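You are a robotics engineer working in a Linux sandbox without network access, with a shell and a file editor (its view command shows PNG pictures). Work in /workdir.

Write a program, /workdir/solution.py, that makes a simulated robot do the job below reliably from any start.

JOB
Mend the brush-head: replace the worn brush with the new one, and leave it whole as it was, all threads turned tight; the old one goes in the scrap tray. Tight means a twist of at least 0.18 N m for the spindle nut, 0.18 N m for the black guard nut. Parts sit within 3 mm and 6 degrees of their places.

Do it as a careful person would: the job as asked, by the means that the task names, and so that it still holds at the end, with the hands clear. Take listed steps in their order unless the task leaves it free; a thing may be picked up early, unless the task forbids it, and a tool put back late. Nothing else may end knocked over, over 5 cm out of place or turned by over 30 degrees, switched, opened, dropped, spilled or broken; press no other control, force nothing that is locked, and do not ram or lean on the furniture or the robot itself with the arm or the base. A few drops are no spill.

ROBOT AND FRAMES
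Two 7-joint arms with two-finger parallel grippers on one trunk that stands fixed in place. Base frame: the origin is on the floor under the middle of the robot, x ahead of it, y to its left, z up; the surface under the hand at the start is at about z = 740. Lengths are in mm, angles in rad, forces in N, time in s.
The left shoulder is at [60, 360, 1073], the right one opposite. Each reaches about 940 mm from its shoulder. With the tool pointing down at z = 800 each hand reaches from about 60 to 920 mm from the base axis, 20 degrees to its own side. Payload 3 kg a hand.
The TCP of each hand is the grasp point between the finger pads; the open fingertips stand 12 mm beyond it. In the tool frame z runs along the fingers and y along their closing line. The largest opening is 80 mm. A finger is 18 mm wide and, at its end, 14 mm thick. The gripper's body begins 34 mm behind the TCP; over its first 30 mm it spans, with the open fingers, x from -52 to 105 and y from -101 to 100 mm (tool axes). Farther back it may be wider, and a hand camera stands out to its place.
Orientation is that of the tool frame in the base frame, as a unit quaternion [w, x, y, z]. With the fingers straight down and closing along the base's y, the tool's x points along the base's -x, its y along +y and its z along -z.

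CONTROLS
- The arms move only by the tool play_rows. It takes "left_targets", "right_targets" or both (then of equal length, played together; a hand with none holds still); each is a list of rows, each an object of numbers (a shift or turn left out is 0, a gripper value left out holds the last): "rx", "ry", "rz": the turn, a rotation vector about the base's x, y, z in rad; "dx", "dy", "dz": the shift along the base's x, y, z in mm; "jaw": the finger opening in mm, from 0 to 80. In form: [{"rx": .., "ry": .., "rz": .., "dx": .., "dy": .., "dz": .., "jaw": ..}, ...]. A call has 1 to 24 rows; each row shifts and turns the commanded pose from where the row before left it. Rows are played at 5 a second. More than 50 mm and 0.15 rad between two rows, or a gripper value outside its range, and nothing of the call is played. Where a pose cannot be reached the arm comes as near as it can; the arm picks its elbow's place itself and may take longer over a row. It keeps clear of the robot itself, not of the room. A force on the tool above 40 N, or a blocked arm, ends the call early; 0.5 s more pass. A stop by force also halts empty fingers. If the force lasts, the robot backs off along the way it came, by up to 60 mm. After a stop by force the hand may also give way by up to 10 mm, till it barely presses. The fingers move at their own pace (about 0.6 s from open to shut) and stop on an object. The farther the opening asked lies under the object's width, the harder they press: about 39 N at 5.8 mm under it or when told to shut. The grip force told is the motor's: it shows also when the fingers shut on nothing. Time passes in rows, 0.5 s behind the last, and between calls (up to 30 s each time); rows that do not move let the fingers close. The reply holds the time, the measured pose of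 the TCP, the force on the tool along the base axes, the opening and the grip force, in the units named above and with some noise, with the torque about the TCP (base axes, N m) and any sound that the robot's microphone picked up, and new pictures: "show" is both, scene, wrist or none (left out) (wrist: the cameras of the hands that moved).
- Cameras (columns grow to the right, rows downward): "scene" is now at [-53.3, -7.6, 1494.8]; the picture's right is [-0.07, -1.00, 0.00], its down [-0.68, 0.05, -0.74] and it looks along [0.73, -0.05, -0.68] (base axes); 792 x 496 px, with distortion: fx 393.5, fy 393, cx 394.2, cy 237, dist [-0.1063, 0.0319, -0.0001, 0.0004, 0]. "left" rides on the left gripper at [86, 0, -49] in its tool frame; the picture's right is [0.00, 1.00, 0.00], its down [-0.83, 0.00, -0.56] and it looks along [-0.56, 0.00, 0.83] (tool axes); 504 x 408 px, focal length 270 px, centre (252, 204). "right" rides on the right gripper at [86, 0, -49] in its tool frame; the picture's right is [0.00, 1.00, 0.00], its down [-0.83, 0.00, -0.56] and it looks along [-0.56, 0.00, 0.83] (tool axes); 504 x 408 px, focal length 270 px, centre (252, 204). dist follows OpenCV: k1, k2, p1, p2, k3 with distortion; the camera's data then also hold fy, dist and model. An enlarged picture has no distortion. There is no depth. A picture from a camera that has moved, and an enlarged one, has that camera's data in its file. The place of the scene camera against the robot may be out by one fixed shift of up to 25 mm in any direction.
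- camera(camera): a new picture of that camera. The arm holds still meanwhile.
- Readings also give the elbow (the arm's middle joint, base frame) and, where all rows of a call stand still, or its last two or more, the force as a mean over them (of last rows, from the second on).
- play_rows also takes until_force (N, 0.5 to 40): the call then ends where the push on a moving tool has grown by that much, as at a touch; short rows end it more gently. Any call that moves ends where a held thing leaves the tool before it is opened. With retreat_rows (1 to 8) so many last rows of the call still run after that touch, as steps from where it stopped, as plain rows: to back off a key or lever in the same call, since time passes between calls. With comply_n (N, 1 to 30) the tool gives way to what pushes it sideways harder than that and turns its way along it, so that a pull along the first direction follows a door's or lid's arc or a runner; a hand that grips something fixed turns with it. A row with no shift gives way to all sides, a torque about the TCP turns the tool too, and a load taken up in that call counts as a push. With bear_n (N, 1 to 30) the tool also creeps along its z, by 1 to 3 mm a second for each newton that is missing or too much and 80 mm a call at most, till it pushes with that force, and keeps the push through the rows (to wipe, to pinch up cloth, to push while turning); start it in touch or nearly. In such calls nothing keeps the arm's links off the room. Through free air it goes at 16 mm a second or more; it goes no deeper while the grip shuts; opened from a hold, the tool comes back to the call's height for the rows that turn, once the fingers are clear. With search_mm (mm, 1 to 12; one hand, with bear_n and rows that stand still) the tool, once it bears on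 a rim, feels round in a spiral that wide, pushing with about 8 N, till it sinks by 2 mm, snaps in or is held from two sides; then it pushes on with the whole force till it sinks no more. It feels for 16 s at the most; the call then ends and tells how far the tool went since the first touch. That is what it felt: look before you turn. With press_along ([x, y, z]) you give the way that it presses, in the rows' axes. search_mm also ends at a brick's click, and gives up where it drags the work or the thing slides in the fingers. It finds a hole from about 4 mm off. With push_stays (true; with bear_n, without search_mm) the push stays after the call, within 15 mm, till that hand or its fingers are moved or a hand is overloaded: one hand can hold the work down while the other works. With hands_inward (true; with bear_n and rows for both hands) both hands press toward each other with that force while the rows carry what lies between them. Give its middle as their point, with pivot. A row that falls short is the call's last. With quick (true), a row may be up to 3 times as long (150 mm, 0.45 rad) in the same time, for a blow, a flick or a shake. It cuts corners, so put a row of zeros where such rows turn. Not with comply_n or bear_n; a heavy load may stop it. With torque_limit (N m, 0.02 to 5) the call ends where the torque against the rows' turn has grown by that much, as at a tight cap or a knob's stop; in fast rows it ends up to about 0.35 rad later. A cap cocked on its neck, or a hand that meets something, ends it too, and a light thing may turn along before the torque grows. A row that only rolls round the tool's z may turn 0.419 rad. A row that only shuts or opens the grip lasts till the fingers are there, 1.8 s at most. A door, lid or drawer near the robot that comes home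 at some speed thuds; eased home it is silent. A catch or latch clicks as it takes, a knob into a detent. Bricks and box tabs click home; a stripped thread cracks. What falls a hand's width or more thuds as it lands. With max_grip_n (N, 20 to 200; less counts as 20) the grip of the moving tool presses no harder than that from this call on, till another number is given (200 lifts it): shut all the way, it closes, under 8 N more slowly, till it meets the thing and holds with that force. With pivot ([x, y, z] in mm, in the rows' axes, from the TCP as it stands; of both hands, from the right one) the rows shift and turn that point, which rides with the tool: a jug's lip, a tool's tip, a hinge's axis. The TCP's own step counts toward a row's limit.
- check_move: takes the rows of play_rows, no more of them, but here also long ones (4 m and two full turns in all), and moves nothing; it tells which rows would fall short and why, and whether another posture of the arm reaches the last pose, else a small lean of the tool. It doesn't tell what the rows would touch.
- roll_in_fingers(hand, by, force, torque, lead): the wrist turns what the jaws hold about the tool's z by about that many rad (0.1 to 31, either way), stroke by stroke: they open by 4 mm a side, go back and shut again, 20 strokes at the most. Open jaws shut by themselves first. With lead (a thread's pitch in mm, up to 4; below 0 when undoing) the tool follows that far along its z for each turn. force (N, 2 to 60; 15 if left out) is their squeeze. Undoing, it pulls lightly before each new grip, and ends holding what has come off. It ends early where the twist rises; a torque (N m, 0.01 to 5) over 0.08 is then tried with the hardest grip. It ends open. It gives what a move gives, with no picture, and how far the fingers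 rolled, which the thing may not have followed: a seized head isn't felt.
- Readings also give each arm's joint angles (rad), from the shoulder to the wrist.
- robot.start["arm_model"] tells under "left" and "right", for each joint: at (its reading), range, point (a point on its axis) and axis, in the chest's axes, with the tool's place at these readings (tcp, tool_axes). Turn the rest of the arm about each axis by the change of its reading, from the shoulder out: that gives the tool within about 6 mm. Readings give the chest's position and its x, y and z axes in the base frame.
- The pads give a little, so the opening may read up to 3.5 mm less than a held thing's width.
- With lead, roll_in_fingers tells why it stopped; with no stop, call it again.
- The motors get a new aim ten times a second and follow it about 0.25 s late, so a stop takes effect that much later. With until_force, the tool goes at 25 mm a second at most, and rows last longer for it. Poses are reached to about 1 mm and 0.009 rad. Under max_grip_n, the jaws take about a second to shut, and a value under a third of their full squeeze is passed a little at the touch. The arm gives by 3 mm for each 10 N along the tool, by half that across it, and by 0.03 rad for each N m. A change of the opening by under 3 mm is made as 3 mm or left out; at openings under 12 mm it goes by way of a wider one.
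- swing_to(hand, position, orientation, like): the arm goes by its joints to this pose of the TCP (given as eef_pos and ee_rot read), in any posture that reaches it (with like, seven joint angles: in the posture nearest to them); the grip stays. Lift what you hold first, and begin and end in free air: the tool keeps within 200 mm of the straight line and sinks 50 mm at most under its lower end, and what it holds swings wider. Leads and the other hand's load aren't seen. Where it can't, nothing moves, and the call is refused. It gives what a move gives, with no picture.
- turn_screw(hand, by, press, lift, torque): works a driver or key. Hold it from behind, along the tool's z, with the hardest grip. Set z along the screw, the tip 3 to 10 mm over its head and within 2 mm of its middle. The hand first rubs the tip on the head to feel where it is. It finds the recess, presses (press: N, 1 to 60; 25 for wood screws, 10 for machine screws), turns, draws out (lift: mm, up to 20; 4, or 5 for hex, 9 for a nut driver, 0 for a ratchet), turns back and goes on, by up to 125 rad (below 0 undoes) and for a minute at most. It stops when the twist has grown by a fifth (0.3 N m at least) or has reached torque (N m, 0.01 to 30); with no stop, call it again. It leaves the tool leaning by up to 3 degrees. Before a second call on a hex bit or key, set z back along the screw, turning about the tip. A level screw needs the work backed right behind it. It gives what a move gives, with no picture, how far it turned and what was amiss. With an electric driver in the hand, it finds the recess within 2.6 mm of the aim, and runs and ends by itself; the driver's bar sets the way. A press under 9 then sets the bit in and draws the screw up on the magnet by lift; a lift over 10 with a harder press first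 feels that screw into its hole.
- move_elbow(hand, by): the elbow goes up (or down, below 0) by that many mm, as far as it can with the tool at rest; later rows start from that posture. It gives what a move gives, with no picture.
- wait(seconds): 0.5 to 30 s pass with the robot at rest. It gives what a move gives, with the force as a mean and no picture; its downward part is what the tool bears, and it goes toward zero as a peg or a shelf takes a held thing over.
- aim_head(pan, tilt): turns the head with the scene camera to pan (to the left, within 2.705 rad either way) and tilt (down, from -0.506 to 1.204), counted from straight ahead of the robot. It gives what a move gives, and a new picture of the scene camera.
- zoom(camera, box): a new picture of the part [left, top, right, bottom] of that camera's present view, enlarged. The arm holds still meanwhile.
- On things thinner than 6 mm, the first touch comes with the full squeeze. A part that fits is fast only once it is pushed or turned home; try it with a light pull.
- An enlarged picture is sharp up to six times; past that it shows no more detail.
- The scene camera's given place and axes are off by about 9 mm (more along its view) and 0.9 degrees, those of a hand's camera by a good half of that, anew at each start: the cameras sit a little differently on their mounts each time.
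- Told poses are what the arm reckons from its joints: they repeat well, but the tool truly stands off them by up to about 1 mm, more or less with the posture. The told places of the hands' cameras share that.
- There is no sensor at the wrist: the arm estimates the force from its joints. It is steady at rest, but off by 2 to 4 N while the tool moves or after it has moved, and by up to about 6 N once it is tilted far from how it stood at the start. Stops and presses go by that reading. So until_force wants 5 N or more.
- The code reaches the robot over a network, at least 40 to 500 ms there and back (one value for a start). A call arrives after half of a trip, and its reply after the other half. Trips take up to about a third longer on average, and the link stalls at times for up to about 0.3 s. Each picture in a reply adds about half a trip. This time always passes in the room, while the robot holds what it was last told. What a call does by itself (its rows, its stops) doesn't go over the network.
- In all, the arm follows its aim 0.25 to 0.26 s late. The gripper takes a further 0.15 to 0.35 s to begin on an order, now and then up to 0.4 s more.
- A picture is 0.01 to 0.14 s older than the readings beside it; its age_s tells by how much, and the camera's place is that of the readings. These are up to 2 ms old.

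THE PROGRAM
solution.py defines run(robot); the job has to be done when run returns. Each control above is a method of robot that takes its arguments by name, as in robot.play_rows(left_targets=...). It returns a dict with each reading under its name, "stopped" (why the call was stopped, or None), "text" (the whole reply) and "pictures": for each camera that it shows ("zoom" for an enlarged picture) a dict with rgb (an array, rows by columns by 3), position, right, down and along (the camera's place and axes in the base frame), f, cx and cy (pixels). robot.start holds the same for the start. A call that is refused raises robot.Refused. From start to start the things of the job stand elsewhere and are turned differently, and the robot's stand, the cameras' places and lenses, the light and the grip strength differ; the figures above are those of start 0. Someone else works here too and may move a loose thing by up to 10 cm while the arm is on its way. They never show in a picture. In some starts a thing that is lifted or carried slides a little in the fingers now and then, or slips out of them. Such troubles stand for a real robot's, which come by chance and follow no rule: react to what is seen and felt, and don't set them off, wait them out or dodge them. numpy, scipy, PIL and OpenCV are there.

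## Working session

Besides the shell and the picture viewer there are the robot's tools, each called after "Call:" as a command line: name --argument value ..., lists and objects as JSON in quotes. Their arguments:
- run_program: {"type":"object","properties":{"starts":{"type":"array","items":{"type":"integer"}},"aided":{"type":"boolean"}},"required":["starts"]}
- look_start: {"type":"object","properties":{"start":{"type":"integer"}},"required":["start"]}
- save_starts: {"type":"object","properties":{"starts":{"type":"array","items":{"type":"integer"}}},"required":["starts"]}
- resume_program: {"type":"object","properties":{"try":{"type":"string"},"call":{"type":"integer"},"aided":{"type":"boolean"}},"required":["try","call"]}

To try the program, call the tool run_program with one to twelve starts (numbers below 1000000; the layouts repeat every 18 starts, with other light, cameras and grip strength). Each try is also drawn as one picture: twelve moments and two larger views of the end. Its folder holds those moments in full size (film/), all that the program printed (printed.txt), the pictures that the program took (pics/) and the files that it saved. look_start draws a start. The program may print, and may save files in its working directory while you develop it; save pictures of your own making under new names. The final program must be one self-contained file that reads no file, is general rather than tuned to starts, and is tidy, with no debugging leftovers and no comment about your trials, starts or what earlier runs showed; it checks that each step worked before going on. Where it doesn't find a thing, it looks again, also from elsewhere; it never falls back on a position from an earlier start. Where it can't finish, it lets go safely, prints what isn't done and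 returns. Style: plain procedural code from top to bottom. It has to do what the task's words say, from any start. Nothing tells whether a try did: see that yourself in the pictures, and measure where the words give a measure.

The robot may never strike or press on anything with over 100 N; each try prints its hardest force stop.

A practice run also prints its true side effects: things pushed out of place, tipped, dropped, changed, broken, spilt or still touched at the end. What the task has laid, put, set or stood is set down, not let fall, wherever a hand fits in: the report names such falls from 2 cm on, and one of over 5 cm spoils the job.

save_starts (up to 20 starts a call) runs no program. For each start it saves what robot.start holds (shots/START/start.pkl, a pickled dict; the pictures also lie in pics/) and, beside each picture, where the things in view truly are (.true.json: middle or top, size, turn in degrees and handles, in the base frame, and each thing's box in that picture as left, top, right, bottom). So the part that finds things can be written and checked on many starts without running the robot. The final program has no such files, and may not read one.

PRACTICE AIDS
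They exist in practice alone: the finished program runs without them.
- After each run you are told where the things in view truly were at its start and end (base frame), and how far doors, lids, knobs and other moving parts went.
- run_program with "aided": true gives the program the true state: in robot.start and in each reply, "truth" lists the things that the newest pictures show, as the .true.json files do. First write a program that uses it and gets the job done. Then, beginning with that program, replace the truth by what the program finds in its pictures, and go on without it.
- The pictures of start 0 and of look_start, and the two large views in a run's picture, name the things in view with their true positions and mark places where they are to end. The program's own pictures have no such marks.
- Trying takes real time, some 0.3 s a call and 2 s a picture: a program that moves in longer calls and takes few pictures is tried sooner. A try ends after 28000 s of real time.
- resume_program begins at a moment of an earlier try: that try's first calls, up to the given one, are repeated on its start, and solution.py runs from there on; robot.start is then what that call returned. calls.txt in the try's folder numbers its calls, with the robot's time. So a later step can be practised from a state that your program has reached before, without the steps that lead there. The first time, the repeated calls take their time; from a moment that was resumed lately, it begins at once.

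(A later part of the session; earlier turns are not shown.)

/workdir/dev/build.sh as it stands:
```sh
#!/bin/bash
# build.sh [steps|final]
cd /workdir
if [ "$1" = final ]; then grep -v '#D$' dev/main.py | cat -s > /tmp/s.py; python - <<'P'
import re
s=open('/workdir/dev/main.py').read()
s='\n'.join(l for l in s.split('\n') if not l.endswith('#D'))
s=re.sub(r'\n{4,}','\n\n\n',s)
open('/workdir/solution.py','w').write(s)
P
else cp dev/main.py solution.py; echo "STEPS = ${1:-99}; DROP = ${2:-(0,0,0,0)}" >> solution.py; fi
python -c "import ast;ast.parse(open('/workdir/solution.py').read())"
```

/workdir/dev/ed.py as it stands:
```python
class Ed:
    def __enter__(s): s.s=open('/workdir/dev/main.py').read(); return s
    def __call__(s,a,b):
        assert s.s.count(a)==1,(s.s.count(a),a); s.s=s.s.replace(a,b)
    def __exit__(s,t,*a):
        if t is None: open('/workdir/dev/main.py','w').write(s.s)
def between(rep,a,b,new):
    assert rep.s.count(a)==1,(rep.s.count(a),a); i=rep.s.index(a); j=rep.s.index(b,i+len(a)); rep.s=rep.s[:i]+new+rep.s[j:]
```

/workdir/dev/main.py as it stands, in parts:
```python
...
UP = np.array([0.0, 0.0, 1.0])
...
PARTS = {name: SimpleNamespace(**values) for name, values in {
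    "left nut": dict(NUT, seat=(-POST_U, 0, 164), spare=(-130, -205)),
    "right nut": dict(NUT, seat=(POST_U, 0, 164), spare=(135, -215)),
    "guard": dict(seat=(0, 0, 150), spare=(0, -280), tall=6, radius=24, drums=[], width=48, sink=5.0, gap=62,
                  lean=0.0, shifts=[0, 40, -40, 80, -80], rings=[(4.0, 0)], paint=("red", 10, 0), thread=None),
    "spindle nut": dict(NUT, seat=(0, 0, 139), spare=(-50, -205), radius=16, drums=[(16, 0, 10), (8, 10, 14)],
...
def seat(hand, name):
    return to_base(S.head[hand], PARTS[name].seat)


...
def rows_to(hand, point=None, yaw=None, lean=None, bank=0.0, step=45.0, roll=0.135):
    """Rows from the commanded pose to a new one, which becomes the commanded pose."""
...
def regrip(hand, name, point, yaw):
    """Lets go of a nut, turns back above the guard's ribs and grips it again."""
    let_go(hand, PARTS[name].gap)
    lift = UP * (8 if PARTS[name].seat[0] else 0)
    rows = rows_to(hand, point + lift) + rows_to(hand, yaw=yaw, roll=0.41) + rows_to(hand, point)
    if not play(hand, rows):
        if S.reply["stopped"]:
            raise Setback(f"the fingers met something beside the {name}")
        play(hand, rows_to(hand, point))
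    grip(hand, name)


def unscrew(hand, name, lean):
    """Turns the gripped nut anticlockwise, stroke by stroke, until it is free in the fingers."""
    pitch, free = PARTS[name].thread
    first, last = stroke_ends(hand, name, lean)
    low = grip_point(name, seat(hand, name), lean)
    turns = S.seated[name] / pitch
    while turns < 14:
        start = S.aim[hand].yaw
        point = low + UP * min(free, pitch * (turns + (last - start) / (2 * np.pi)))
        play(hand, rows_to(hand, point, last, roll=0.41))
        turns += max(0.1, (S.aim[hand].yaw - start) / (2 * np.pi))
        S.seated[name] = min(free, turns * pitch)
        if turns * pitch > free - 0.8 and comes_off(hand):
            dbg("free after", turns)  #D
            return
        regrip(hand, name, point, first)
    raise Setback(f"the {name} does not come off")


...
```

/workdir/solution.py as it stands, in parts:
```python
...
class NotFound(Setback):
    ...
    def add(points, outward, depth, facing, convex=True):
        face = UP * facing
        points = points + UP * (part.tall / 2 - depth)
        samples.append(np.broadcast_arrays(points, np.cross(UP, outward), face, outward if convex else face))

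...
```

```bash
cd /workdir; dev/build.sh final; cp solution.py keep/solution_v2f.py; wc -l solution.py; awk 'length>120{print FILENAME": "FNR}' solution.py; grep -n 'dbg\|#D\|S\.log\|STEPS\|DROP\|truth\|open(\|pickle\|TRIALS\|S\.name\|S\.calls' solution.py; python - <<'E'
import ast,re,builtins
src=open('solution.py').read(); t=ast.parse(src)
defs={n.name for n in t.body if isinstance(n,(ast.FunctionDef,ast.ClassDef))}
for n in t.body:
    if isinstance(n,ast.Assign):
        for x in ast.walk(n):
            if isinstance(x,ast.Name) and isinstance(x.ctx,ast.Store): defs.add(x.id)
    if isinstance(n,(ast.Import,ast.ImportFrom)):
        defs|={a.asname or a.name for a in n.names}
loads=[x.id for x in ast.walk(t) if isinstance(x,ast.Name) and isinstance(x.ctx,ast.Load)]
print('unused',[d for d in defs if d not in loads])
for f in t.body:
    if isinstance(f,ast.FunctionDef):
        st={x.id for x in ast.walk(f) if isinstance(x,ast.Name) and isinstance(x.ctx,ast.Store)}|{a.arg for a in ast.walk(f) if isinstance(a,ast.arg)}|{x.name for x in ast.walk(f) if isinstance(x,(ast.FunctionDef,ast.ExceptHandler)) and x is not f}
        ld={x.id for x in ast.walk(f) if isinstance(x,ast.Name) and isinstance(x.ctx,ast.Load)}
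        und=ld-st-defs-set(dir(builtins)); un=st-ld-{'_',None}
        sh={s for s in st if s in {n.name for n in t.body if isinstance(n,ast.FunctionDef)}}
        if und or un or sh: print(f.name,'undefined',und,'unused',un,'shadows',sh)
E
tail -36 solution.py
```

```text
1574 solution.py
unused ['run']
regrip undefined set() unused set() shadows {'lift'}
screw_down undefined set() unused {'free'} shadows set()
    for hand in (first, OTHER[first]):
        calibrate(hand)
    find_tray()
    S.loose[name] = upright(to_base(S.head["left"], (-240, -50, MAT_H)))
    locate(name)


def run(robot):
    S.robot, S.reply, S.random = robot, robot.start, np.random.default_rng(0)
    S.aim, S.head, S.mount, S.tint, S.rig, S.idle_twists = {}, {}, {}, {}, {}, {}
    S.seated = {name: 0.0 for name in PARTS if name != "new brush"}
    S.loose, S.failed, S.held, S.tray = {}, [], None, None
    for hand in SIDE:
        adopt_pose(hand)
        S.mount[hand], S.tint[hand], S.idle_twists[hand] = np.zeros(6), np.ones(3), []
        camera, axes = corrected(robot.start["pictures"][hand], S.mount[hand]), measured_axes(hand)
        S.rig[hand] = SimpleNamespace(centre=(camera.centre - tcp(hand)) @ axes, axes=axes.T @ camera.axes)
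    covers = ["left nut", "right nut", "guard", "spindle nut", "flange", "green brush", "spacer"]
    steps = ([("find the head, the tray and the new brush", prepare, "new brush")]
             + [(f"take off the {name}", take_off, name) for name in covers]
             + [("put the worn brush in the scrap tray", scrap, "worn brush")]
             + [(f"fit the {name}", put_on, name) for name in ["new brush"] + covers[::-1]])
    try:
        while steps:
            persist(*steps[0][1:])
            steps.pop(0)
    except (Setback, robot.Refused) as trouble:
        print(f"Gave up because {trouble}. Not done: " + "; ".join(step[0] for step in steps) + ".")
    for _ in range(3):
        try:
            make_safe()
            break
        except (Setback, robot.Refused) as trouble:
            print(f"The hands are not clear yet: {trouble}.")
    if not steps:
        print("The brush-head is mended.")
```

```bash
cd /workdir/dev; cat > /tmp/e1.py <<'E'
from ed import *
with Ed() as rep:
    rep('''    lift = UP * (8 if PARTS[name].seat[0] else 0)
    rows = rows_to(hand, point + lift)''','''    above = point + UP * (8 if PARTS[name].seat[0] else 0)
    rows = rows_to(hand, above)''')
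    rep('''    pitch, free = PARTS[name].thread
    last, first =''','''    pitch = PARTS[name].thread[0]
    last, first =''')
E
PYTHONPATH=. python /tmp/e1.py; cd ..; dev/build.sh final; cp solution.py keep/solution_v2f.py; cp dev/main.py dev/main_v2f.py; md5sum solution.py
```

```text
ddd00701f84d923b00354df85a11bdda  solution.py
```

Call:
run_program --starts '[400,401,402,403,404,405,406,407,408,409,410,411]'

```text
start 400: the program ran to its end; ended at 1067 s after 546 calls; force stops 0; side effects: none; picture: runs/031_start400/film.png
truly, at the start (base frame, mm): new brush middle [762.0, 113.0, 766.0], turned 149.0 degrees; green brush middle [691.0, -112.0, 840.0], turned -100.0 degrees; steel flange middle [691.0, -112.0, 859.0], turned -100.0 degrees; brush guard middle [691.0, -112.0, 891.0], turned -100.0 degrees; spindle nut middle [691.0, -112.0, 872.0], turned -100.0 degrees; black guard nut middle [704.0, -35.0, 897.0], turned -100.0 degrees; black guard nut middle [678.0, -189.0, 897.0], turned -100.0 degrees; worn brush middle [691.0, -112.0, 800.0], turned -100.0 degrees; scrap tray top [718.0, -400.0, 756.0], turned -100.0 degrees; polisher gearbox middle [691.0, -112.0, 826.0], turned -100.0 degrees; scrap tray middle [718.0, -400.0, 764.0], turned -100.0 degrees; polisher kit board middle [696.0, -113.0, 751.0], turned -100.0 degrees
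truly, at the end (base frame, mm): new brush middle [692.0, -113.0, 800.0], turned 139.0 degrees; green brush middle [691.0, -112.0, 840.0], turned -100.0 degrees; steel flange middle [691.0, -113.0, 859.0], turned -11.0 degrees; brush guard middle [692.0, -113.0, 891.0], turned -100.0 degrees; spindle nut middle [692.0, -112.0, 872.0], turned -24.0 degrees; black guard nut middle [705.0, -36.0, 897.0], turned -24.0 degrees; black guard nut middle [679.0, -189.0, 897.0], turned -117.0 degrees; worn brush middle [714.0, -394.0, 770.0], turned -122.0 degrees; scrap tray top [719.0, -401.0, 756.0], turned -100.0 degrees; scrap tray middle [719.0, -401.0, 764.0], turned -100.0 degrees
The spindle nut is tight: 0.48 N m after 6.05 turns.
The right nut is tight: 0.49 N m after 6.04 turns.
The left nut is tight: 0.51 N m after 6.06 turns.
The brush-head is mended.

start 401: the program ran to its end; ended at 1041 s after 565 calls; force stops 0; side effects: none; picture: runs/031_start401/film.png
truly, at the start (base frame, mm): new brush middle [764.0, 274.0, 766.0], turned -69.0 degrees; green brush middle [663.0, -16.0, 840.0], turned -98.0 degrees; steel flange middle [663.0, -16.0, 859.0], turned -98.0 degrees; brush guard middle [663.0, -16.0, 891.0], turned -98.0 degrees; black guard nut middle [674.0, 61.0, 897.0], turned -98.0 degrees; black guard nut middle [653.0, -93.0, 897.0], turned -98.0 degrees; worn brush middle [663.0, -16.0, 800.0], turned -98.0 degrees; scrap tray top [700.0, -304.0, 756.0], turned -98.0 degrees; scrap tray middle [700.0, -304.0, 764.0], turned -98.0 degrees; polisher gearbox middle [663.0, -16.0, 826.0], turned -98.0 degrees; polisher kit board middle [668.0, -17.0, 751.0], turned -98.0 degrees
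truly, at the end (base frame, mm): new brush middle [664.0, -17.0, 800.0], turned -89.0 degrees; green brush middle [664.0, -17.0, 840.0], turned -98.0 degrees; steel flange middle [664.0, -17.0, 859.0], turned -8.0 degrees; brush guard middle [664.0, -16.0, 891.0], turned -98.0 degrees; black guard nut middle [674.0, 61.0, 897.0], turned 54.0 degrees; black guard nut middle [653.0, -94.0, 897.0], turned -23.0 degrees; worn brush middle [695.0, -300.0, 770.0], turned -113.0 degrees; scrap tray top [700.0, -304.0, 756.0], turned -98.0 degrees
The spindle nut is tight: 0.39 N m after 6.05 turns.
The right nut is tight: 0.42 N m after 6.04 turns.
The left nut is tight: 0.43 N m after 6.08 turns.
The brush-head is mended.

start 402: the program ran to its end; ended at 1140 s after 594 calls; force stops 0; side effects: none; picture: runs/031_start402/film.png
truly, at the start (base frame, mm): new brush middle [756.0, 295.0, 766.0], turned -142.0 degrees; green brush middle [686.0, -15.0, 840.0], turned -97.0 degrees; steel flange middle [686.0, -15.0, 859.0], turned -97.0 degrees; brush guard middle [686.0, -15.0, 891.0], turned -97.0 degrees; spindle nut middle [686.0, -15.0, 872.0], turned -97.0 degrees; black guard nut middle [695.0, 62.0, 897.0], turned -97.0 degrees; black guard nut middle [676.0, -93.0, 897.0], turned -97.0 degrees; worn brush middle [686.0, -15.0, 800.0], turned -97.0 degrees; scrap tray top [726.0, -302.0, 756.0], turned -97.0 degrees; scrap tray middle [726.0, -302.0, 764.0], turned -97.0 degrees; polisher gearbox middle [686.0, -15.0, 826.0], turned -97.0 degrees
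truly, at the end (base frame, mm): new brush middle [687.0, -14.0, 800.0], turned -162.0 degrees; blue spacer middle [687.0, -15.0, 820.0], turned -63.0 degrees; green brush middle [687.0, -14.0, 840.0], turned -93.0 degrees; steel flange middle [687.0, -14.0, 859.0], turned -7.0 degrees; brush guard middle [686.0, -15.0, 891.0], turned -98.0 degrees; black guard nut middle [696.0, 63.0, 897.0], turned 61.0 degrees; black guard nut middle [677.0, -92.0, 897.0], turned -21.0 degrees; worn brush middle [721.0, -296.0, 770.0], turned -113.0 degrees; scrap tray top [727.0, -302.0, 756.0], turned -97.0 degrees
Setback: the spacer slipped out of the fingers.
The spindle nut is tight: 0.55 N m after 6.06 turns.
The right nut is tight: 0.40 N m after 6.05 turns.
The left nut is tight: 0.42 N m after 5.98 turns.
The brush-head is mended.

start 403: the program ran to its end; ended at 1293 s after 671 calls; force stops 0; side effects: none; picture: runs/031_start403/film.png
truly, at the start (base frame, mm): new brush middle [651.0, 370.0, 766.0], turned -140.0 degrees; green brush middle [625.0, 72.0, 840.0], turned -90.0 degrees; steel flange middle [625.0, 72.0, 859.0], turned -90.0 degrees; brush guard middle [625.0, 72.0, 891.0], turned -90.0 degrees; spindle nut middle [625.0, 72.0, 872.0], turned -90.0 degrees; black guard nut middle [626.0, 150.0, 897.0], turned -90.0 degrees; black guard nut middle [625.0, -6.0, 897.0], turned -90.0 degrees; worn brush middle [625.0, 72.0, 800.0], turned -90.0 degrees; scrap tray top [699.0, -208.0, 756.0], turned -90.0 degrees; scrap tray middle [699.0, -208.0, 764.0], turned -90.0 degrees; polisher gearbox middle [625.0, 72.0, 826.0], turned -90.0 degrees; polisher kit board middle [630.0, 72.0, 751.0], turned -90.0 degrees
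truly, at the end (base frame, mm): new brush middle [626.0, 72.0, 800.0], turned -170.0 degrees; green brush middle [627.0, 72.0, 840.0], turned -91.0 degrees; steel flange middle [627.0, 71.0, 859.0], turned 87.0 degrees; brush guard middle [627.0, 70.0, 891.0], turned -90.0 degrees; spindle nut middle [626.0, 71.0, 872.0], turned 59.0 degrees; black guard nut middle [627.0, 149.0, 897.0], turned 73.0 degrees; black guard nut middle [626.0, -7.0, 897.0], turned -14.0 degrees; worn brush middle [694.0, -204.0, 770.0], turned -104.0 degrees; scrap tray top [700.0, -209.0, 756.0], turned -90.0 degrees
Setback: the green brush slipped out of the fingers.
Setback: the flange slipped out of the fingers.
The spindle nut is tight: 0.53 N m after 6.06 turns.
The right nut is tight: 0.38 N m after 6.04 turns.
The left nut is tight: 0.41 N m after 6.04 turns.
The brush-head is mended.

start 404: the program ran to its end; ended at 1091 s after 576 calls; force stops 0; side effects: none; picture: runs/031_start404/film.png
truly, at the start (base frame, mm): new brush middle [663.0, 134.0, 766.0], turned -122.0 degrees; green brush middle [631.0, -67.0, 840.0], turned -94.0 degrees; steel flange middle [631.0, -67.0, 859.0], turned -94.0 degrees; brush guard middle [631.0, -67.0, 891.0], turned -94.0 degrees; black guard nut middle [636.0, 11.0, 897.0], turned -94.0 degrees; black guard nut middle [626.0, -145.0, 897.0], turned -94.0 degrees; worn brush middle [631.0, -67.0, 800.0], turned -94.0 degrees; scrap tray top [687.0, -351.0, 756.0], turned -94.0 degrees; polisher gearbox middle [631.0, -67.0, 826.0], turned -94.0 degrees; polisher kit board middle [636.0, -67.0, 751.0], turned -94.0 degrees; scrap tray middle [687.0, -351.0, 764.0], turned -94.0 degrees
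truly, at the end (base frame, mm): new brush middle [630.0, -67.0, 800.0], turned -132.0 degrees; green brush middle [630.0, -66.0, 840.0], turned -94.0 degrees; steel flange middle [629.0, -66.0, 859.0], turned -4.0 degrees; brush guard middle [630.0, -65.0, 891.0], turned -94.0 degrees; black guard nut middle [635.0, 11.0, 897.0], turned 55.0 degrees; black guard nut middle [625.0, -144.0, 897.0], turned -113.0 degrees; worn brush middle [681.0, -346.0, 770.0], turned -117.0 degrees; scrap tray top [687.0, -351.0, 756.0], turned -94.0 degrees; scrap tray middle [687.0, -351.0, 764.0], turned -94.0 degrees
The spindle nut is tight: 0.50 N m after 6.04 turns.
The right nut is tight: 0.41 N m after 6.05 turns.
The left nut is tight: 0.47 N m after 6.06 turns.
The brush-head is mended.

start 405: the program ran to its end; ended at 978 s after 547 calls; force stops 0; side effects: none; picture: runs/031_start405/film.png
truly, at the start (base frame, mm): new brush middle [739.0, 243.0, 766.0], turned 119.0 degrees; green brush middle [668.0, -17.0, 840.0], turned -96.0 degrees; steel flange middle [668.0, -17.0, 859.0], turned -96.0 degrees; brush guard middle [668.0, -17.0, 891.0], turned -96.0 degrees; spindle nut middle [668.0, -17.0, 872.0], turned -96.0 degrees; black guard nut middle [675.0, 61.0, 897.0], turned -95.0 degrees; black guard nut middle [660.0, -94.0, 897.0], turned -95.0 degrees; worn brush middle [668.0, -17.0, 800.0], turned -96.0 degrees; scrap tray top [715.0, -303.0, 756.0], turned -96.0 degrees; polisher gearbox middle [668.0, -17.0, 826.0], turned -96.0 degrees; polisher kit board middle [673.0, -17.0, 751.0], turned -96.0 degrees; scrap tray middle [715.0, -303.0, 764.0], turned -96.0 degrees
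truly, at the end (base frame, mm): new brush middle [669.0, -17.0, 800.0], turned 103.0 degrees; green brush middle [668.0, -17.0, 840.0], turned -96.0 degrees; steel flange middle [668.0, -18.0, 859.0], turned -6.0 degrees; brush guard middle [668.0, -18.0, 891.0], turned -95.0 degrees; black guard nut middle [676.0, 60.0, 897.0], turned 57.0 degrees; black guard nut middle [660.0, -95.0, 897.0], turned -18.0 degrees; worn brush middle [710.0, -299.0, 770.0], turned -113.0 degrees; scrap tray top [715.0, -303.0, 756.0], turned -96.0 degrees
The spindle nut is tight: 0.35 N m after 6.06 turns.
The right nut is tight: 0.37 N m after 6.04 turns.
The left nut is tight: 0.57 N m after 6.07 turns.
The brush-head is mended.

start 406: the program ran to its end; ended at 1080 s after 609 calls; force stops 0; side effects: none; picture: runs/031_start406/film.png
truly, at the start (base frame, mm): new brush middle [742.0, 249.0, 766.0], turned -85.0 degrees; green brush middle [684.0, 65.0, 840.0], turned -83.0 degrees; steel flange middle [684.0, 65.0, 859.0], turned -83.0 degrees; brush guard middle [684.0, 65.0, 891.0], turned -83.0 degrees; spindle nut middle [684.0, 65.0, 872.0], turned -83.0 degrees; black guard nut middle [675.0, 143.0, 897.0], turned -83.0 degrees; black guard nut middle [693.0, -12.0, 897.0], turned -83.0 degrees; worn brush middle [684.0, 65.0, 800.0], turned -83.0 degrees; scrap tray top [792.0, -204.0, 756.0], turned -83.0 degrees; scrap tray middle [792.0, -204.0, 764.0], turned -83.0 degrees; polisher gearbox middle [684.0, 65.0, 826.0], turned -83.0 degrees; polisher kit board middle [689.0, 66.0, 751.0], turned -83.0 degrees
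truly, at the end (base frame, mm): new brush middle [683.0, 67.0, 800.0], turned -154.0 degrees; green brush middle [684.0, 67.0, 840.0], turned -83.0 degrees; steel flange middle [683.0, 67.0, 859.0], turned -177.0 degrees; brush guard middle [683.0, 68.0, 891.0], turned -84.0 degrees; spindle nut middle [683.0, 67.0, 872.0], turned 65.0 degrees; black guard nut middle [674.0, 144.0, 897.0], turned 73.0 degrees; black guard nut middle [693.0, -11.0, 897.0], turned -120.0 degrees; worn brush middle [786.0, -198.0, 770.0], turned -103.0 degrees; scrap tray top [792.0, -203.0, 756.0], turned -83.0 degrees
Setback: the guard slipped out of the fingers.
The spindle nut is tight: 0.40 N m after 6.05 turns.
The right nut is tight: 0.37 N m after 6.06 turns.
The left nut is tight: 0.36 N m after 6.04 turns.
The brush-head is mended.

start 407: the program ran to its end; ended at 1289 s after 654 calls; force stops 0; side effects: none; picture: runs/031_start407/film.png
truly, at the start (base frame, mm): new brush middle [758.0, 248.0, 766.0], turned -128.0 degrees; green brush middle [783.0, 45.0, 840.0], turned -78.0 degrees; steel flange middle [783.0, 45.0, 859.0], turned -78.0 degrees; brush guard middle [783.0, 45.0, 891.0], turned -78.0 degrees; spindle nut middle [783.0, 45.0, 872.0], turned -78.0 degrees; black guard nut middle [766.0, 121.0, 897.0], turned -78.0 degrees; black guard nut middle [799.0, -31.0, 897.0], turned -78.0 degrees; worn brush middle [783.0, 45.0, 800.0], turned -78.0 degrees; scrap tray top [916.0, -212.0, 756.0], turned -78.0 degrees
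truly, at the end (base frame, mm): new brush middle [782.0, 45.0, 800.0], turned -128.0 degrees; green brush middle [781.0, 45.0, 840.0], turned -78.0 degrees; steel flange middle [782.0, 45.0, 859.0], turned -171.0 degrees; brush guard middle [782.0, 44.0, 891.0], turned -77.0 degrees; spindle nut middle [782.0, 45.0, 872.0], turned 76.0 degrees; black guard nut middle [765.0, 121.0, 897.0], turned 35.0 degrees; black guard nut middle [799.0, -31.0, 897.0], turned 24.0 degrees; worn brush middle [905.0, -210.0, 770.0], turned -108.0 degrees; scrap tray top [916.0, -213.0, 756.0], turned -78.0 degrees
The spindle nut is tight: 0.46 N m after 6.00 turns.
The right nut is tight: 0.45 N m after 6.09 turns.
The left nut is tight: 0.55 N m after 6.15 turns.
The brush-head is mended.

start 408: the program ran to its end; ended at 1034 s after 569 calls; force stops 0; side effects: none; picture: runs/031_start408/film.png
truly, at the start (base frame, mm): new brush middle [667.0, 386.0, 766.0], turned -147.0 degrees; green brush middle [704.0, 89.0, 840.0], turned -78.0 degrees; steel flange middle [704.0, 89.0, 859.0], turned -78.0 degrees; brush guard middle [704.0, 89.0, 891.0], turned -78.0 degrees; spindle nut middle [704.0, 89.0, 872.0], turned -78.0 degrees; black guard nut middle [689.0, 165.0, 897.0], turned -78.0 degrees; black guard nut middle [720.0, 12.0, 897.0], turned -78.0 degrees; worn brush middle [704.0, 89.0, 800.0], turned -78.0 degrees; scrap tray top [835.0, -170.0, 756.0], turned -78.0 degrees; polisher gearbox middle [704.0, 89.0, 826.0], turned -78.0 degrees; brush-head leaflet middle [910.0, 376.0, 873.0], turned -78.0 degrees; polisher kit board middle [709.0, 90.0, 751.0], turned -78.0 degrees
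truly, at the end (base frame, mm): new brush middle [703.0, 89.0, 800.0], turned -167.0 degrees; green brush middle [704.0, 89.0, 840.0], turned -78.0 degrees; steel flange middle [704.0, 90.0, 859.0], turned -168.0 degrees; brush guard middle [704.0, 88.0, 891.0], turned -79.0 degrees; spindle nut middle [704.0, 89.0, 872.0], turned 66.0 degrees; black guard nut middle [688.0, 166.0, 897.0], turned 70.0 degrees; black guard nut middle [720.0, 13.0, 897.0], turned 71.0 degrees; worn brush middle [828.0, -167.0, 770.0], turned -104.0 degrees; scrap tray top [834.0, -170.0, 756.0], turned -78.0 degrees
The spindle nut is tight: 0.37 N m after 6.04 turns.
The right nut is tight: 0.40 N m after 6.02 turns.
The left nut is tight: 0.42 N m after 6.05 turns.
The brush-head is mended.

start 409: the program ran to its end; ended at 1245 s after 664 calls; force stops 0; side effects: none; picture: runs/031_start409/film.png
truly, at the start (base frame, mm): new brush middle [715.0, 243.0, 766.0], turned 99.0 degrees; green brush middle [720.0, 75.0, 840.0], turned -83.0 degrees; steel flange middle [720.0, 75.0, 859.0], turned -83.0 degrees; brush guard middle [720.0, 75.0, 891.0], turned -83.0 degrees; spindle nut middle [720.0, 75.0, 872.0], turned -83.0 degrees; black guard nut middle [711.0, 152.0, 897.0], turned -83.0 degrees; black guard nut middle [729.0, -3.0, 897.0], turned -83.0 degrees; worn brush middle [720.0, 75.0, 800.0], turned -83.0 degrees; scrap tray top [827.0, -195.0, 756.0], turned -83.0 degrees
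truly, at the end (base frame, mm): new brush middle [722.0, 75.0, 800.0], turned 78.0 degrees; green brush middle [721.0, 74.0, 840.0], turned -84.0 degrees; steel flange middle [721.0, 74.0, 859.0], turned -172.0 degrees; brush guard middle [721.0, 73.0, 891.0], turned -84.0 degrees; spindle nut middle [721.0, 74.0, 872.0], turned 59.0 degrees; black guard nut middle [712.0, 152.0, 897.0], turned 69.0 degrees; black guard nut middle [730.0, -3.0, 897.0], turned -21.0 degrees; worn brush middle [822.0, -192.0, 770.0], turned -106.0 degrees; scrap tray top [828.0, -195.0, 756.0], turned -83.0 degrees
Setback: the new brush slipped out of the fingers.
Setback: the spindle nut slipped out of the fingers.
The spindle nut is tight: 0.53 N m after 6.07 turns.
Setback: the right nut has shifted in the fingers.
The right nut is tight: 0.41 N m after 6.03 turns.
The left nut is tight: 0.42 N m after 6.00 turns.
The brush-head is mended.

start 410: the program ran to its end; ended at 1475 s after 893 calls; force stops 0; side effects: none; picture: runs/031_start410/film.png
truly, at the start (base frame, mm): new brush middle [726.0, 122.0, 766.0], turned -169.0 degrees; green brush middle [652.0, -47.0, 840.0], turned -93.0 degrees; steel flange middle [652.0, -47.0, 859.0], turned -93.0 degrees; brush guard middle [652.0, -47.0, 891.0], turned -93.0 degrees; spindle nut middle [652.0, -47.0, 872.0], turned -93.0 degrees; black guard nut middle [656.0, 31.0, 897.0], turned -93.0 degrees; black guard nut middle [648.0, -125.0, 897.0], turned -93.0 degrees; worn brush middle [652.0, -47.0, 800.0], turned -93.0 degrees; scrap tray top [712.0, -330.0, 756.0], turned -93.0 degrees; scrap tray middle [712.0, -330.0, 764.0], turned -93.0 degrees; polisher gearbox middle [652.0,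 -47.0, 826.0], turned -93.0 degrees; polisher kit board middle [657.0, -47.0, 751.0], turned -93.0 degrees; brush-head leaflet middle [924.0, 179.0, 873.0], turned -93.0 degrees
truly, at the end (base frame, mm): new brush middle [652.0, -47.0, 800.0], turned 69.0 degrees; green brush middle [653.0, -48.0, 840.0], turned -94.0 degrees; steel flange middle [653.0, -47.0, 859.0], turned -3.0 degrees; brush guard middle [652.0, -48.0, 891.0], turned -94.0 degrees; black guard nut middle [657.0, 30.0, 897.0], turned 47.0 degrees; black guard nut middle [648.0, -125.0, 897.0], turned -19.0 degrees; worn brush middle [707.0, -327.0, 770.0], turned -115.0 degrees; scrap tray top [712.0, -332.0, 756.0], turned -93.0 degrees
Setback: the new brush has shifted in the fingers.
Setback: the left hand was held up: out of reach.
Setback: the spindle nut slipped out of the fingers.
The spindle nut is tight: 0.44 N m after 6.07 turns.
Setback: the guard does not go over its shaft.
Setback: the right nut does not go over its shaft.
The right nut is tight: 0.38 N m after 6.02 turns.
The left nut is tight: 0.43 N m after 6.07 turns.
The brush-head is mended.

start 411: the program ran to its end; ended at 1047 s after 566 calls; force stops 0; side effects: none; picture: runs/031_start411/film.png
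truly, at the start (base frame, mm): new brush middle [820.0, 251.0, 766.0], turned 123.0 degrees; green brush middle [710.0, 29.0, 840.0], turned -97.0 degrees; steel flange middle [710.0, 29.0, 859.0], turned -97.0 degrees; brush guard middle [710.0, 29.0, 891.0], turned -97.0 degrees; spindle nut middle [710.0, 29.0, 872.0], turned -97.0 degrees; black guard nut middle [720.0, 107.0, 897.0], turned -97.0 degrees; black guard nut middle [700.0, -48.0, 897.0], turned -97.0 degrees; worn brush middle [710.0, 29.0, 800.0], turned -97.0 degrees; scrap tray top [750.0, -258.0, 756.0], turned -97.0 degrees; scrap tray middle [750.0, -258.0, 764.0], turned -97.0 degrees; polisher gearbox middle [710.0, 29.0, 826.0], turned -97.0 degrees; polisher kit board middle [715.0, 29.0, 751.0], turned -97.0 degrees
truly, at the end (base frame, mm): new brush middle [709.0, 29.0, 800.0], turned 102.0 degrees; green brush middle [710.0, 30.0, 840.0], turned -97.0 degrees; steel flange middle [710.0, 29.0, 859.0], turned 173.0 degrees; brush guard middle [709.0, 28.0, 891.0], turned -98.0 degrees; black guard nut middle [719.0, 107.0, 897.0], turned 159.0 degrees; black guard nut middle [700.0, -48.0, 897.0], turned -17.0 degrees; worn brush middle [744.0, -252.0, 770.0], turned -109.0 degrees; scrap tray top [750.0, -258.0, 756.0], turned -97.0 degrees
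The spindle nut is tight: 0.42 N m after 6.07 turns.
The right nut is tight: 0.37 N m after 6.04 turns.
The left nut is tight: 0.38 N m after 6.05 turns.
The brush-head is mended.
```

```bash
cd /workdir; head -3 runs/031_start410/calls.txt | cut -c1-200; grep -n 'swing_to\|move_elbow' runs/031_start410/calls.txt | cut -c1-140 | head
```

```text
1 1.8 s play_rows
2 4.9 s play_rows
3 5.0 s camera
49:49 69.7 s move_elbow
153:153 272.3 s move_elbow
169:169 296.6 s move_elbow
218:218 388.7 s move_elbow
285:285 498.7 s move_elbow
481:481 817.0 s move_elbow
653:653 1082.8 s move_elbow
```

View /workdir/runs/031_start410/film.png

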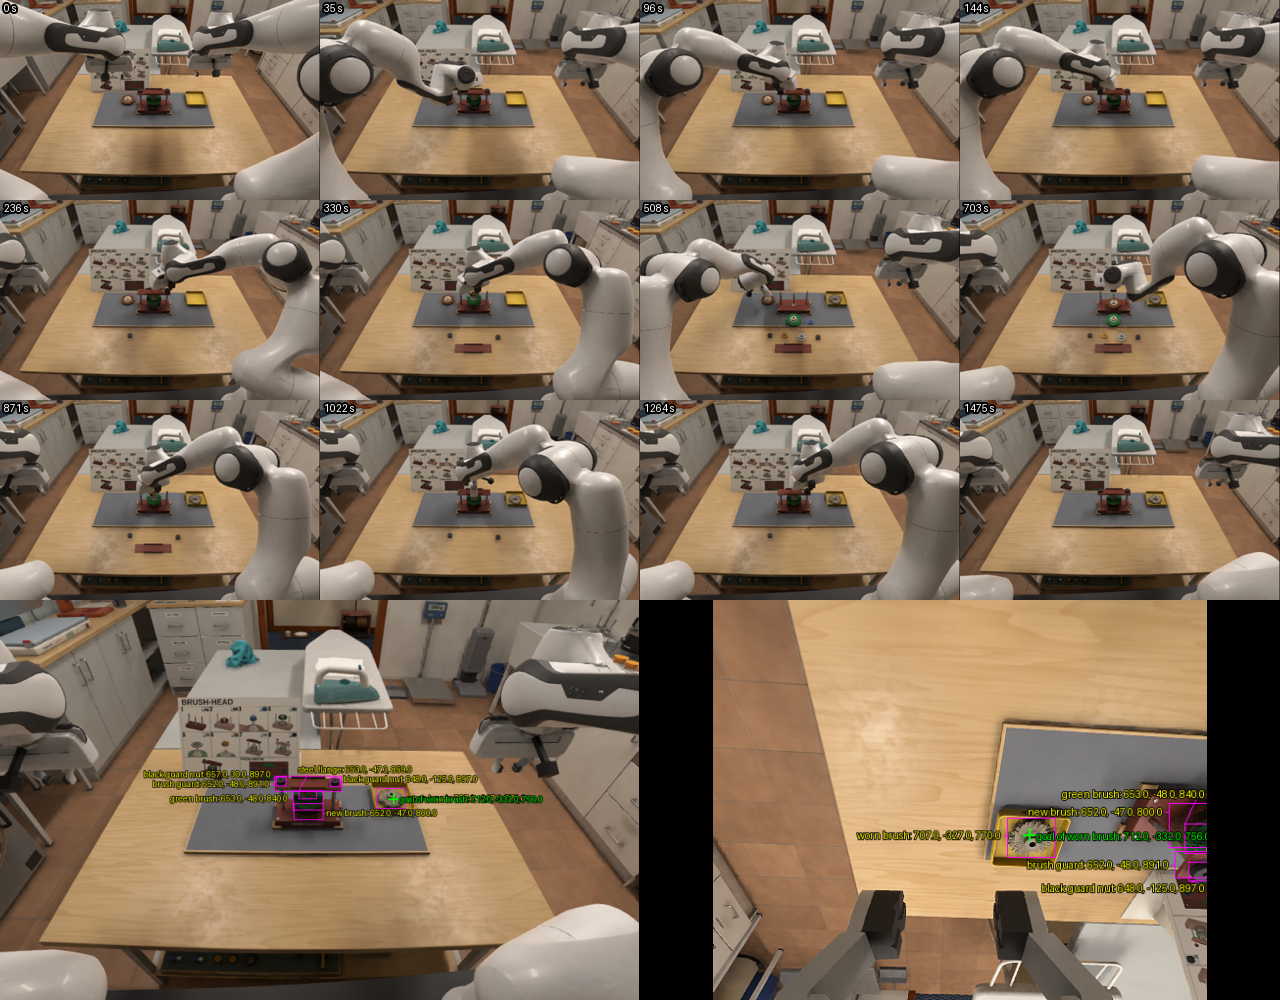

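Call:
run_program --starts '[412,413,414,415,416,417]'

```text
start 412: the program ran to its end; ended at 1295 s after 641 calls; force stops 0; side effects: none; picture: runs/032_start412/film.png
truly, at the start (base frame, mm): new brush middle [755.0, 279.0, 766.0], turned -123.0 degrees; green brush middle [706.0, -27.0, 840.0], turned -96.0 degrees; steel flange middle [706.0, -27.0, 859.0], turned -96.0 degrees; brush guard middle [706.0, -27.0, 891.0], turned -96.0 degrees; spindle nut middle [706.0, -27.0, 872.0], turned -96.0 degrees; black guard nut middle [714.0, 51.0, 897.0], turned -96.0 degrees; black guard nut middle [698.0, -105.0, 897.0], turned -96.0 degrees; worn brush middle [706.0, -27.0, 800.0], turned -96.0 degrees; scrap tray top [752.0, -313.0, 756.0], turned -96.0 degrees; polisher gearbox middle [706.0, -27.0, 826.0], turned -96.0 degrees; polisher kit board middle [711.0, -27.0, 751.0], turned -96.0 degrees; scrap tray middle [752.0, -313.0, 764.0], turned -96.0 degrees
truly, at the end (base frame, mm): new brush middle [708.0, -27.0, 800.0], turned -145.0 degrees; green brush middle [707.0, -26.0, 840.0], turned -96.0 degrees; steel flange middle [707.0, -27.0, 859.0], turned -4.0 degrees; brush guard middle [708.0, -27.0, 891.0], turned -96.0 degrees; spindle nut middle [707.0, -26.0, 872.0], turned -22.0 degrees; black guard nut middle [715.0, 51.0, 897.0], turned 57.0 degrees; black guard nut middle [699.0, -104.0, 897.0], turned -115.0 degrees; worn brush middle [744.0, -308.0, 770.0], turned -114.0 degrees; scrap tray top [753.0, -313.0, 756.0], turned -96.0 degrees
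Setback: the guard slipped out of the fingers.
Setback: the green brush slipped out of the fingers.
The spindle nut is tight: 0.47 N m after 6.06 turns.
The right nut is tight: 0.48 N m after 6.06 turns.
The left nut is tight: 0.51 N m after 6.07 turns.
The brush-head is mended.

start 413: the program ran to its end; ended at 1183 s after 588 calls; force stops 0; side effects: none; picture: runs/032_start413/film.png
truly, at the start (base frame, mm): new brush middle [731.0, 111.0, 766.0], turned 128.0 degrees; green brush middle [651.0, -61.0, 840.0], turned -97.0 degrees; steel flange middle [651.0, -61.0, 859.0], turned -97.0 degrees; brush guard middle [651.0, -61.0, 891.0], turned -97.0 degrees; black guard nut middle [662.0, 16.0, 897.0], turned -97.0 degrees; black guard nut middle [641.0, -138.0, 897.0], turned -97.0 degrees; worn brush middle [651.0, -61.0, 800.0], turned -97.0 degrees; scrap tray top [690.0, -348.0, 756.0], turned -97.0 degrees; scrap tray middle [690.0, -348.0, 764.0], turned -97.0 degrees; polisher gearbox middle [651.0, -61.0, 826.0], turned -97.0 degrees; polisher kit board middle [656.0, -62.0, 751.0], turned -97.0 degrees
truly, at the end (base frame, mm): new brush middle [651.0, -61.0, 800.0], turned 104.0 degrees; green brush middle [651.0, -61.0, 840.0], turned -97.0 degrees; steel flange middle [652.0, -62.0, 859.0], turned -154.0 degrees; brush guard middle [652.0, -61.0, 891.0], turned -98.0 degrees; spindle nut middle [651.0, -61.0, 872.0], turned -15.0 degrees; black guard nut middle [661.0, 16.0, 897.0], turned 61.0 degrees; black guard nut middle [641.0, -139.0, 897.0], turned -27.0 degrees; worn brush middle [684.0, -342.0, 770.0], turned -117.0 degrees; scrap tray top [690.0, -349.0, 756.0], turned -97.0 degrees; scrap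 tray middle [690.0, -349.0, 764.0], turned -97.0 degrees
The spindle nut is tight: 0.36 N m after 6.00 turns.
The right nut is tight: 0.41 N m after 6.05 turns.
The left nut is tight: 0.36 N m after 6.04 turns.
The brush-head is mended.

start 414: the program ran to its end; ended at 1045 s after 594 calls; force stops 0; side effects: none; picture: runs/032_start414/film.png
truly, at the start (base frame, mm): new brush middle [684.0, 192.0, 766.0], turned 155.0 degrees; green brush middle [659.0, -37.0, 840.0], turned -93.0 degrees; steel flange middle [659.0, -37.0, 859.0], turned -93.0 degrees; brush guard middle [659.0, -37.0, 891.0], turned -93.0 degrees; spindle nut middle [659.0, -37.0, 872.0], turned -93.0 degrees; black guard nut middle [663.0, 41.0, 897.0], turned -93.0 degrees; black guard nut middle [654.0, -115.0, 897.0], turned -93.0 degrees; worn brush middle [659.0, -37.0, 800.0], turned -93.0 degrees; scrap tray top [718.0, -321.0, 756.0], turned -93.0 degrees; scrap tray middle [718.0, -321.0, 764.0], turned -93.0 degrees; polisher gearbox middle [659.0, -37.0, 826.0], turned -93.0 degrees; polisher kit board middle [664.0, -37.0, 751.0], turned -93.0 degrees
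truly, at the end (base frame, mm): new brush middle [658.0, -35.0, 800.0], turned 145.0 degrees; green brush middle [659.0, -36.0, 840.0], turned -94.0 degrees; steel flange middle [659.0, -35.0, 859.0], turned -3.0 degrees; brush guard middle [659.0, -36.0, 891.0], turned -94.0 degrees; spindle nut middle [659.0, -36.0, 872.0], turned -13.0 degrees; black guard nut middle [663.0, 42.0, 897.0], turned 61.0 degrees; black guard nut middle [654.0, -114.0, 897.0], turned -30.0 degrees; worn brush middle [712.0, -315.0, 770.0], turned -112.0 degrees; scrap tray top [718.0, -320.0, 756.0], turned -93.0 degrees
The spindle nut is tight: 0.40 N m after 6.04 turns.
Setback: the right nut has shifted in the fingers.
The right nut is tight: 0.40 N m after 6.06 turns.
The left nut is tight: 0.48 N m after 6.03 turns.
The brush-head is mended.

start 415: the program ran to its end; ended at 3225 s after 1563 calls; force stops 0; side effects: none; picture: runs/032_start415/film.png
truly, at the start (base frame, mm): new brush middle [756.0, 250.0, 766.0], turned -7.0 degrees; green brush middle [762.0, 11.0, 840.0], turned -76.0 degrees; steel flange middle [762.0, 11.0, 859.0], turned -76.0 degrees; brush guard middle [762.0, 11.0, 891.0], turned -76.0 degrees; spindle nut middle [762.0, 11.0, 872.0], turned -76.0 degrees; black guard nut middle [743.0, 87.0, 897.0], turned -76.0 degrees; black guard nut middle [780.0, -65.0, 897.0], turned -76.0 degrees; worn brush middle [762.0, 11.0, 800.0], turned -76.0 degrees; scrap tray top [901.0, -243.0, 756.0], turned -76.0 degrees
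truly, at the end (base frame, mm): new brush middle [763.0, 12.0, 800.0], turned -7.0 degrees; blue spacer middle [673.0, -116.0, 758.0], turned 175.0 degrees; green brush middle [662.0, -14.0, 766.0], turned -77.0 degrees; steel flange middle [570.0, -83.0, 745.0], turned -166.0 degrees; brush guard middle [493.0, -55.0, 747.0], turned -76.0 degrees; spindle nut middle [552.0, 10.0, 747.0], turned 52.0 degrees; black guard nut middle [532.0, 89.0, 747.0], turned 36.0 degrees; black guard nut middle [587.0, -173.0, 747.0], turned 82.0 degrees; worn brush middle [896.0, -238.0, 770.0], turned -110.0 degrees; scrap tray top [902.0, -243.0, 756.0], turned -76.0 degrees
Setback: the spacer could not be picked up.
Setback: the spacer could not be picked up.
Setback: the spacer could not be picked up.
Setback: the spacer slipped out of the fingers.
Setback: the spacer could not be picked up.
Setback: the spacer slipped out of the fingers.
Setback: the spacer slipped out of the fingers.
Setback: the spacer could not be picked up.
Setback: the spacer slipped out of the fingers.
Setback: the spacer could not be picked up.
Setback: the spacer could not be picked up.
Setback: the spacer could not be picked up.
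Gave up because the spacer could not be picked up. Not done: fit the spacer; fit the green brush; fit the flange; fit the spindle nut; fit the guard; fit the right nut; fit the left nut.

start 416: the program ran to its end; ended at 2022 s after 1041 calls; force stops 0; side effects: none; picture: runs/032_start416/film.png
truly, at the start (base frame, mm): new brush middle [630.0, 284.0, 766.0], turned 67.0 degrees; green brush middle [626.0, 10.0, 840.0], turned -89.0 degrees; steel flange middle [626.0, 10.0, 859.0], turned -89.0 degrees; brush guard middle [626.0, 10.0, 891.0], turned -89.0 degrees; spindle nut middle [626.0, 10.0, 872.0], turned -89.0 degrees; black guard nut middle [624.0, 88.0, 897.0], turned -89.0 degrees; black guard nut middle [628.0, -68.0, 897.0], turned -89.0 degrees; worn brush middle [626.0, 10.0, 800.0], turned -89.0 degrees; scrap tray top [708.0, -268.0, 756.0], turned -89.0 degrees; brush-head leaflet middle [885.0, 262.0, 873.0], turned -89.0 degrees; polisher gearbox middle [626.0, 10.0, 826.0], turned -89.0 degrees; polisher kit board middle [631.0, 10.0, 751.0], turned -89.0 degrees; scrap tray middle [708.0, -268.0, 764.0], turned -89.0 degrees
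truly, at the end (base frame, mm): new brush middle [626.0, 9.0, 800.0], turned 47.0 degrees; green brush middle [627.0, 9.0, 840.0], turned -89.0 degrees; steel flange middle [627.0, 9.0, 859.0], turned -179.0 degrees; brush guard middle [627.0, 8.0, 891.0], turned -89.0 degrees; spindle nut middle [627.0, 9.0, 872.0], turned 57.0 degrees; black guard nut middle [624.0, 87.0, 897.0], turned 62.0 degrees; black guard nut middle [629.0, -69.0, 897.0], turned -116.0 degrees; worn brush middle [702.0, -265.0, 770.0], turned -110.0 degrees; scrap tray top [709.0, -269.0, 756.0], turned -89.0 degrees
The spindle nut is tight: 0.42 N m after 5.93 turns.
Setback: the guard has shifted in the fingers.
Setback: the guard could not be picked up.
Setback: the guard has shifted in the fingers.
The right nut is tight: 0.35 N m after 6.03 turns.
The left nut is tight: 0.78 N m after 6.04 turns.
The brush-head is mended.

start 417: the program ran to its end; ended at 1402 s after 644 calls; force stops 0; side effects: none; picture: runs/032_start417/film.png
truly, at the start (base frame, mm): new brush middle [728.0, 309.0, 766.0], turned -54.0 degrees; green brush middle [721.0, 73.0, 840.0], turned -77.0 degrees; steel flange middle [721.0, 73.0, 859.0], turned -77.0 degrees; brush guard middle [721.0, 73.0, 891.0], turned -77.0 degrees; spindle nut middle [721.0, 73.0, 872.0], turned -77.0 degrees; black guard nut middle [703.0, 149.0, 897.0], turned -77.0 degrees; black guard nut middle [739.0, -3.0, 897.0], turned -77.0 degrees; worn brush middle [721.0, 73.0, 800.0], turned -77.0 degrees; scrap tray top [859.0, -182.0, 756.0], turned -77.0 degrees; scrap tray middle [859.0, -182.0, 764.0], turned -77.0 degrees; polisher gearbox middle [721.0, 73.0, 826.0], turned -77.0 degrees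; polisher kit board middle [726.0, 74.0, 751.0], turned -77.0 degrees
truly, at the end (base frame, mm): new brush middle [722.0, 75.0, 800.0], turned -63.0 degrees; green brush middle [722.0, 75.0, 840.0], turned -76.0 degrees; steel flange middle [722.0, 75.0, 859.0], turned -166.0 degrees; brush guard middle [723.0, 75.0, 891.0], turned -77.0 degrees; spindle nut middle [722.0, 75.0, 872.0], turned 70.0 degrees; black guard nut middle [704.0, 151.0, 897.0], turned 67.0 degrees; black guard nut middle [740.0, -1.0, 897.0], turned -113.0 degrees; worn brush middle [852.0, -177.0, 770.0], turned -111.0 degrees; scrap tray top [859.0, -181.0, 756.0], turned -77.0 degrees
Setback: the green brush slipped out of the fingers.
Setback: the spindle nut slipped out of the fingers.
Setback: the spindle nut slipped out of the fingers.
The spindle nut is tight: 0.43 N m after 6.01 turns.
The right nut is tight: 0.48 N m after 6.07 turns.
The left nut is tight: 0.37 N m after 6.04 turns.
The brush-head is mended.
```

```bash
cd /workdir; awk '$2>640 && $2<760 {printf "%s:%s ", $2, substr($4,1,2)}' runs/032_start415/calls.txt; echo; dev/build.sh 99
```

```text
641.5:pl 644.3:pl 645.8:pl 649.4:pl 649.8:ch 651.9:pl 653.9:pl 656.9:pl 658.4:pl 659.8:pl 665.6:pl 667.4:pl 670.4:pl 670.7:ca 672.4:pl 672.7:zo 674.4:pl 674.8:zo 676.5:pl 676.8:zo 678.4:pl 678.7:zo 683.4:pl 684.7:mo 687.9:pl 688.2:ca 689.8:pl 691.7:pl 694.5:pl 695.7:pl 700.5:pl 702.9:pl 703.2:ca 705.8:pl 708.3:pl 711.1:pl 712.2:pl 713.8:pl 714.1:ca 720.1:pl 720.4:ch 725.7:pl 727.3:pl 727.5:ca 729.1:pl 732.4:pl 734.3:pl 734.7:ca 738.5:pl 738.8:ca 740.0:pl 741.2:pl 746.8:pl 751.1:pl 752.5:pl 753.9:pl 754.2:ca 
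```

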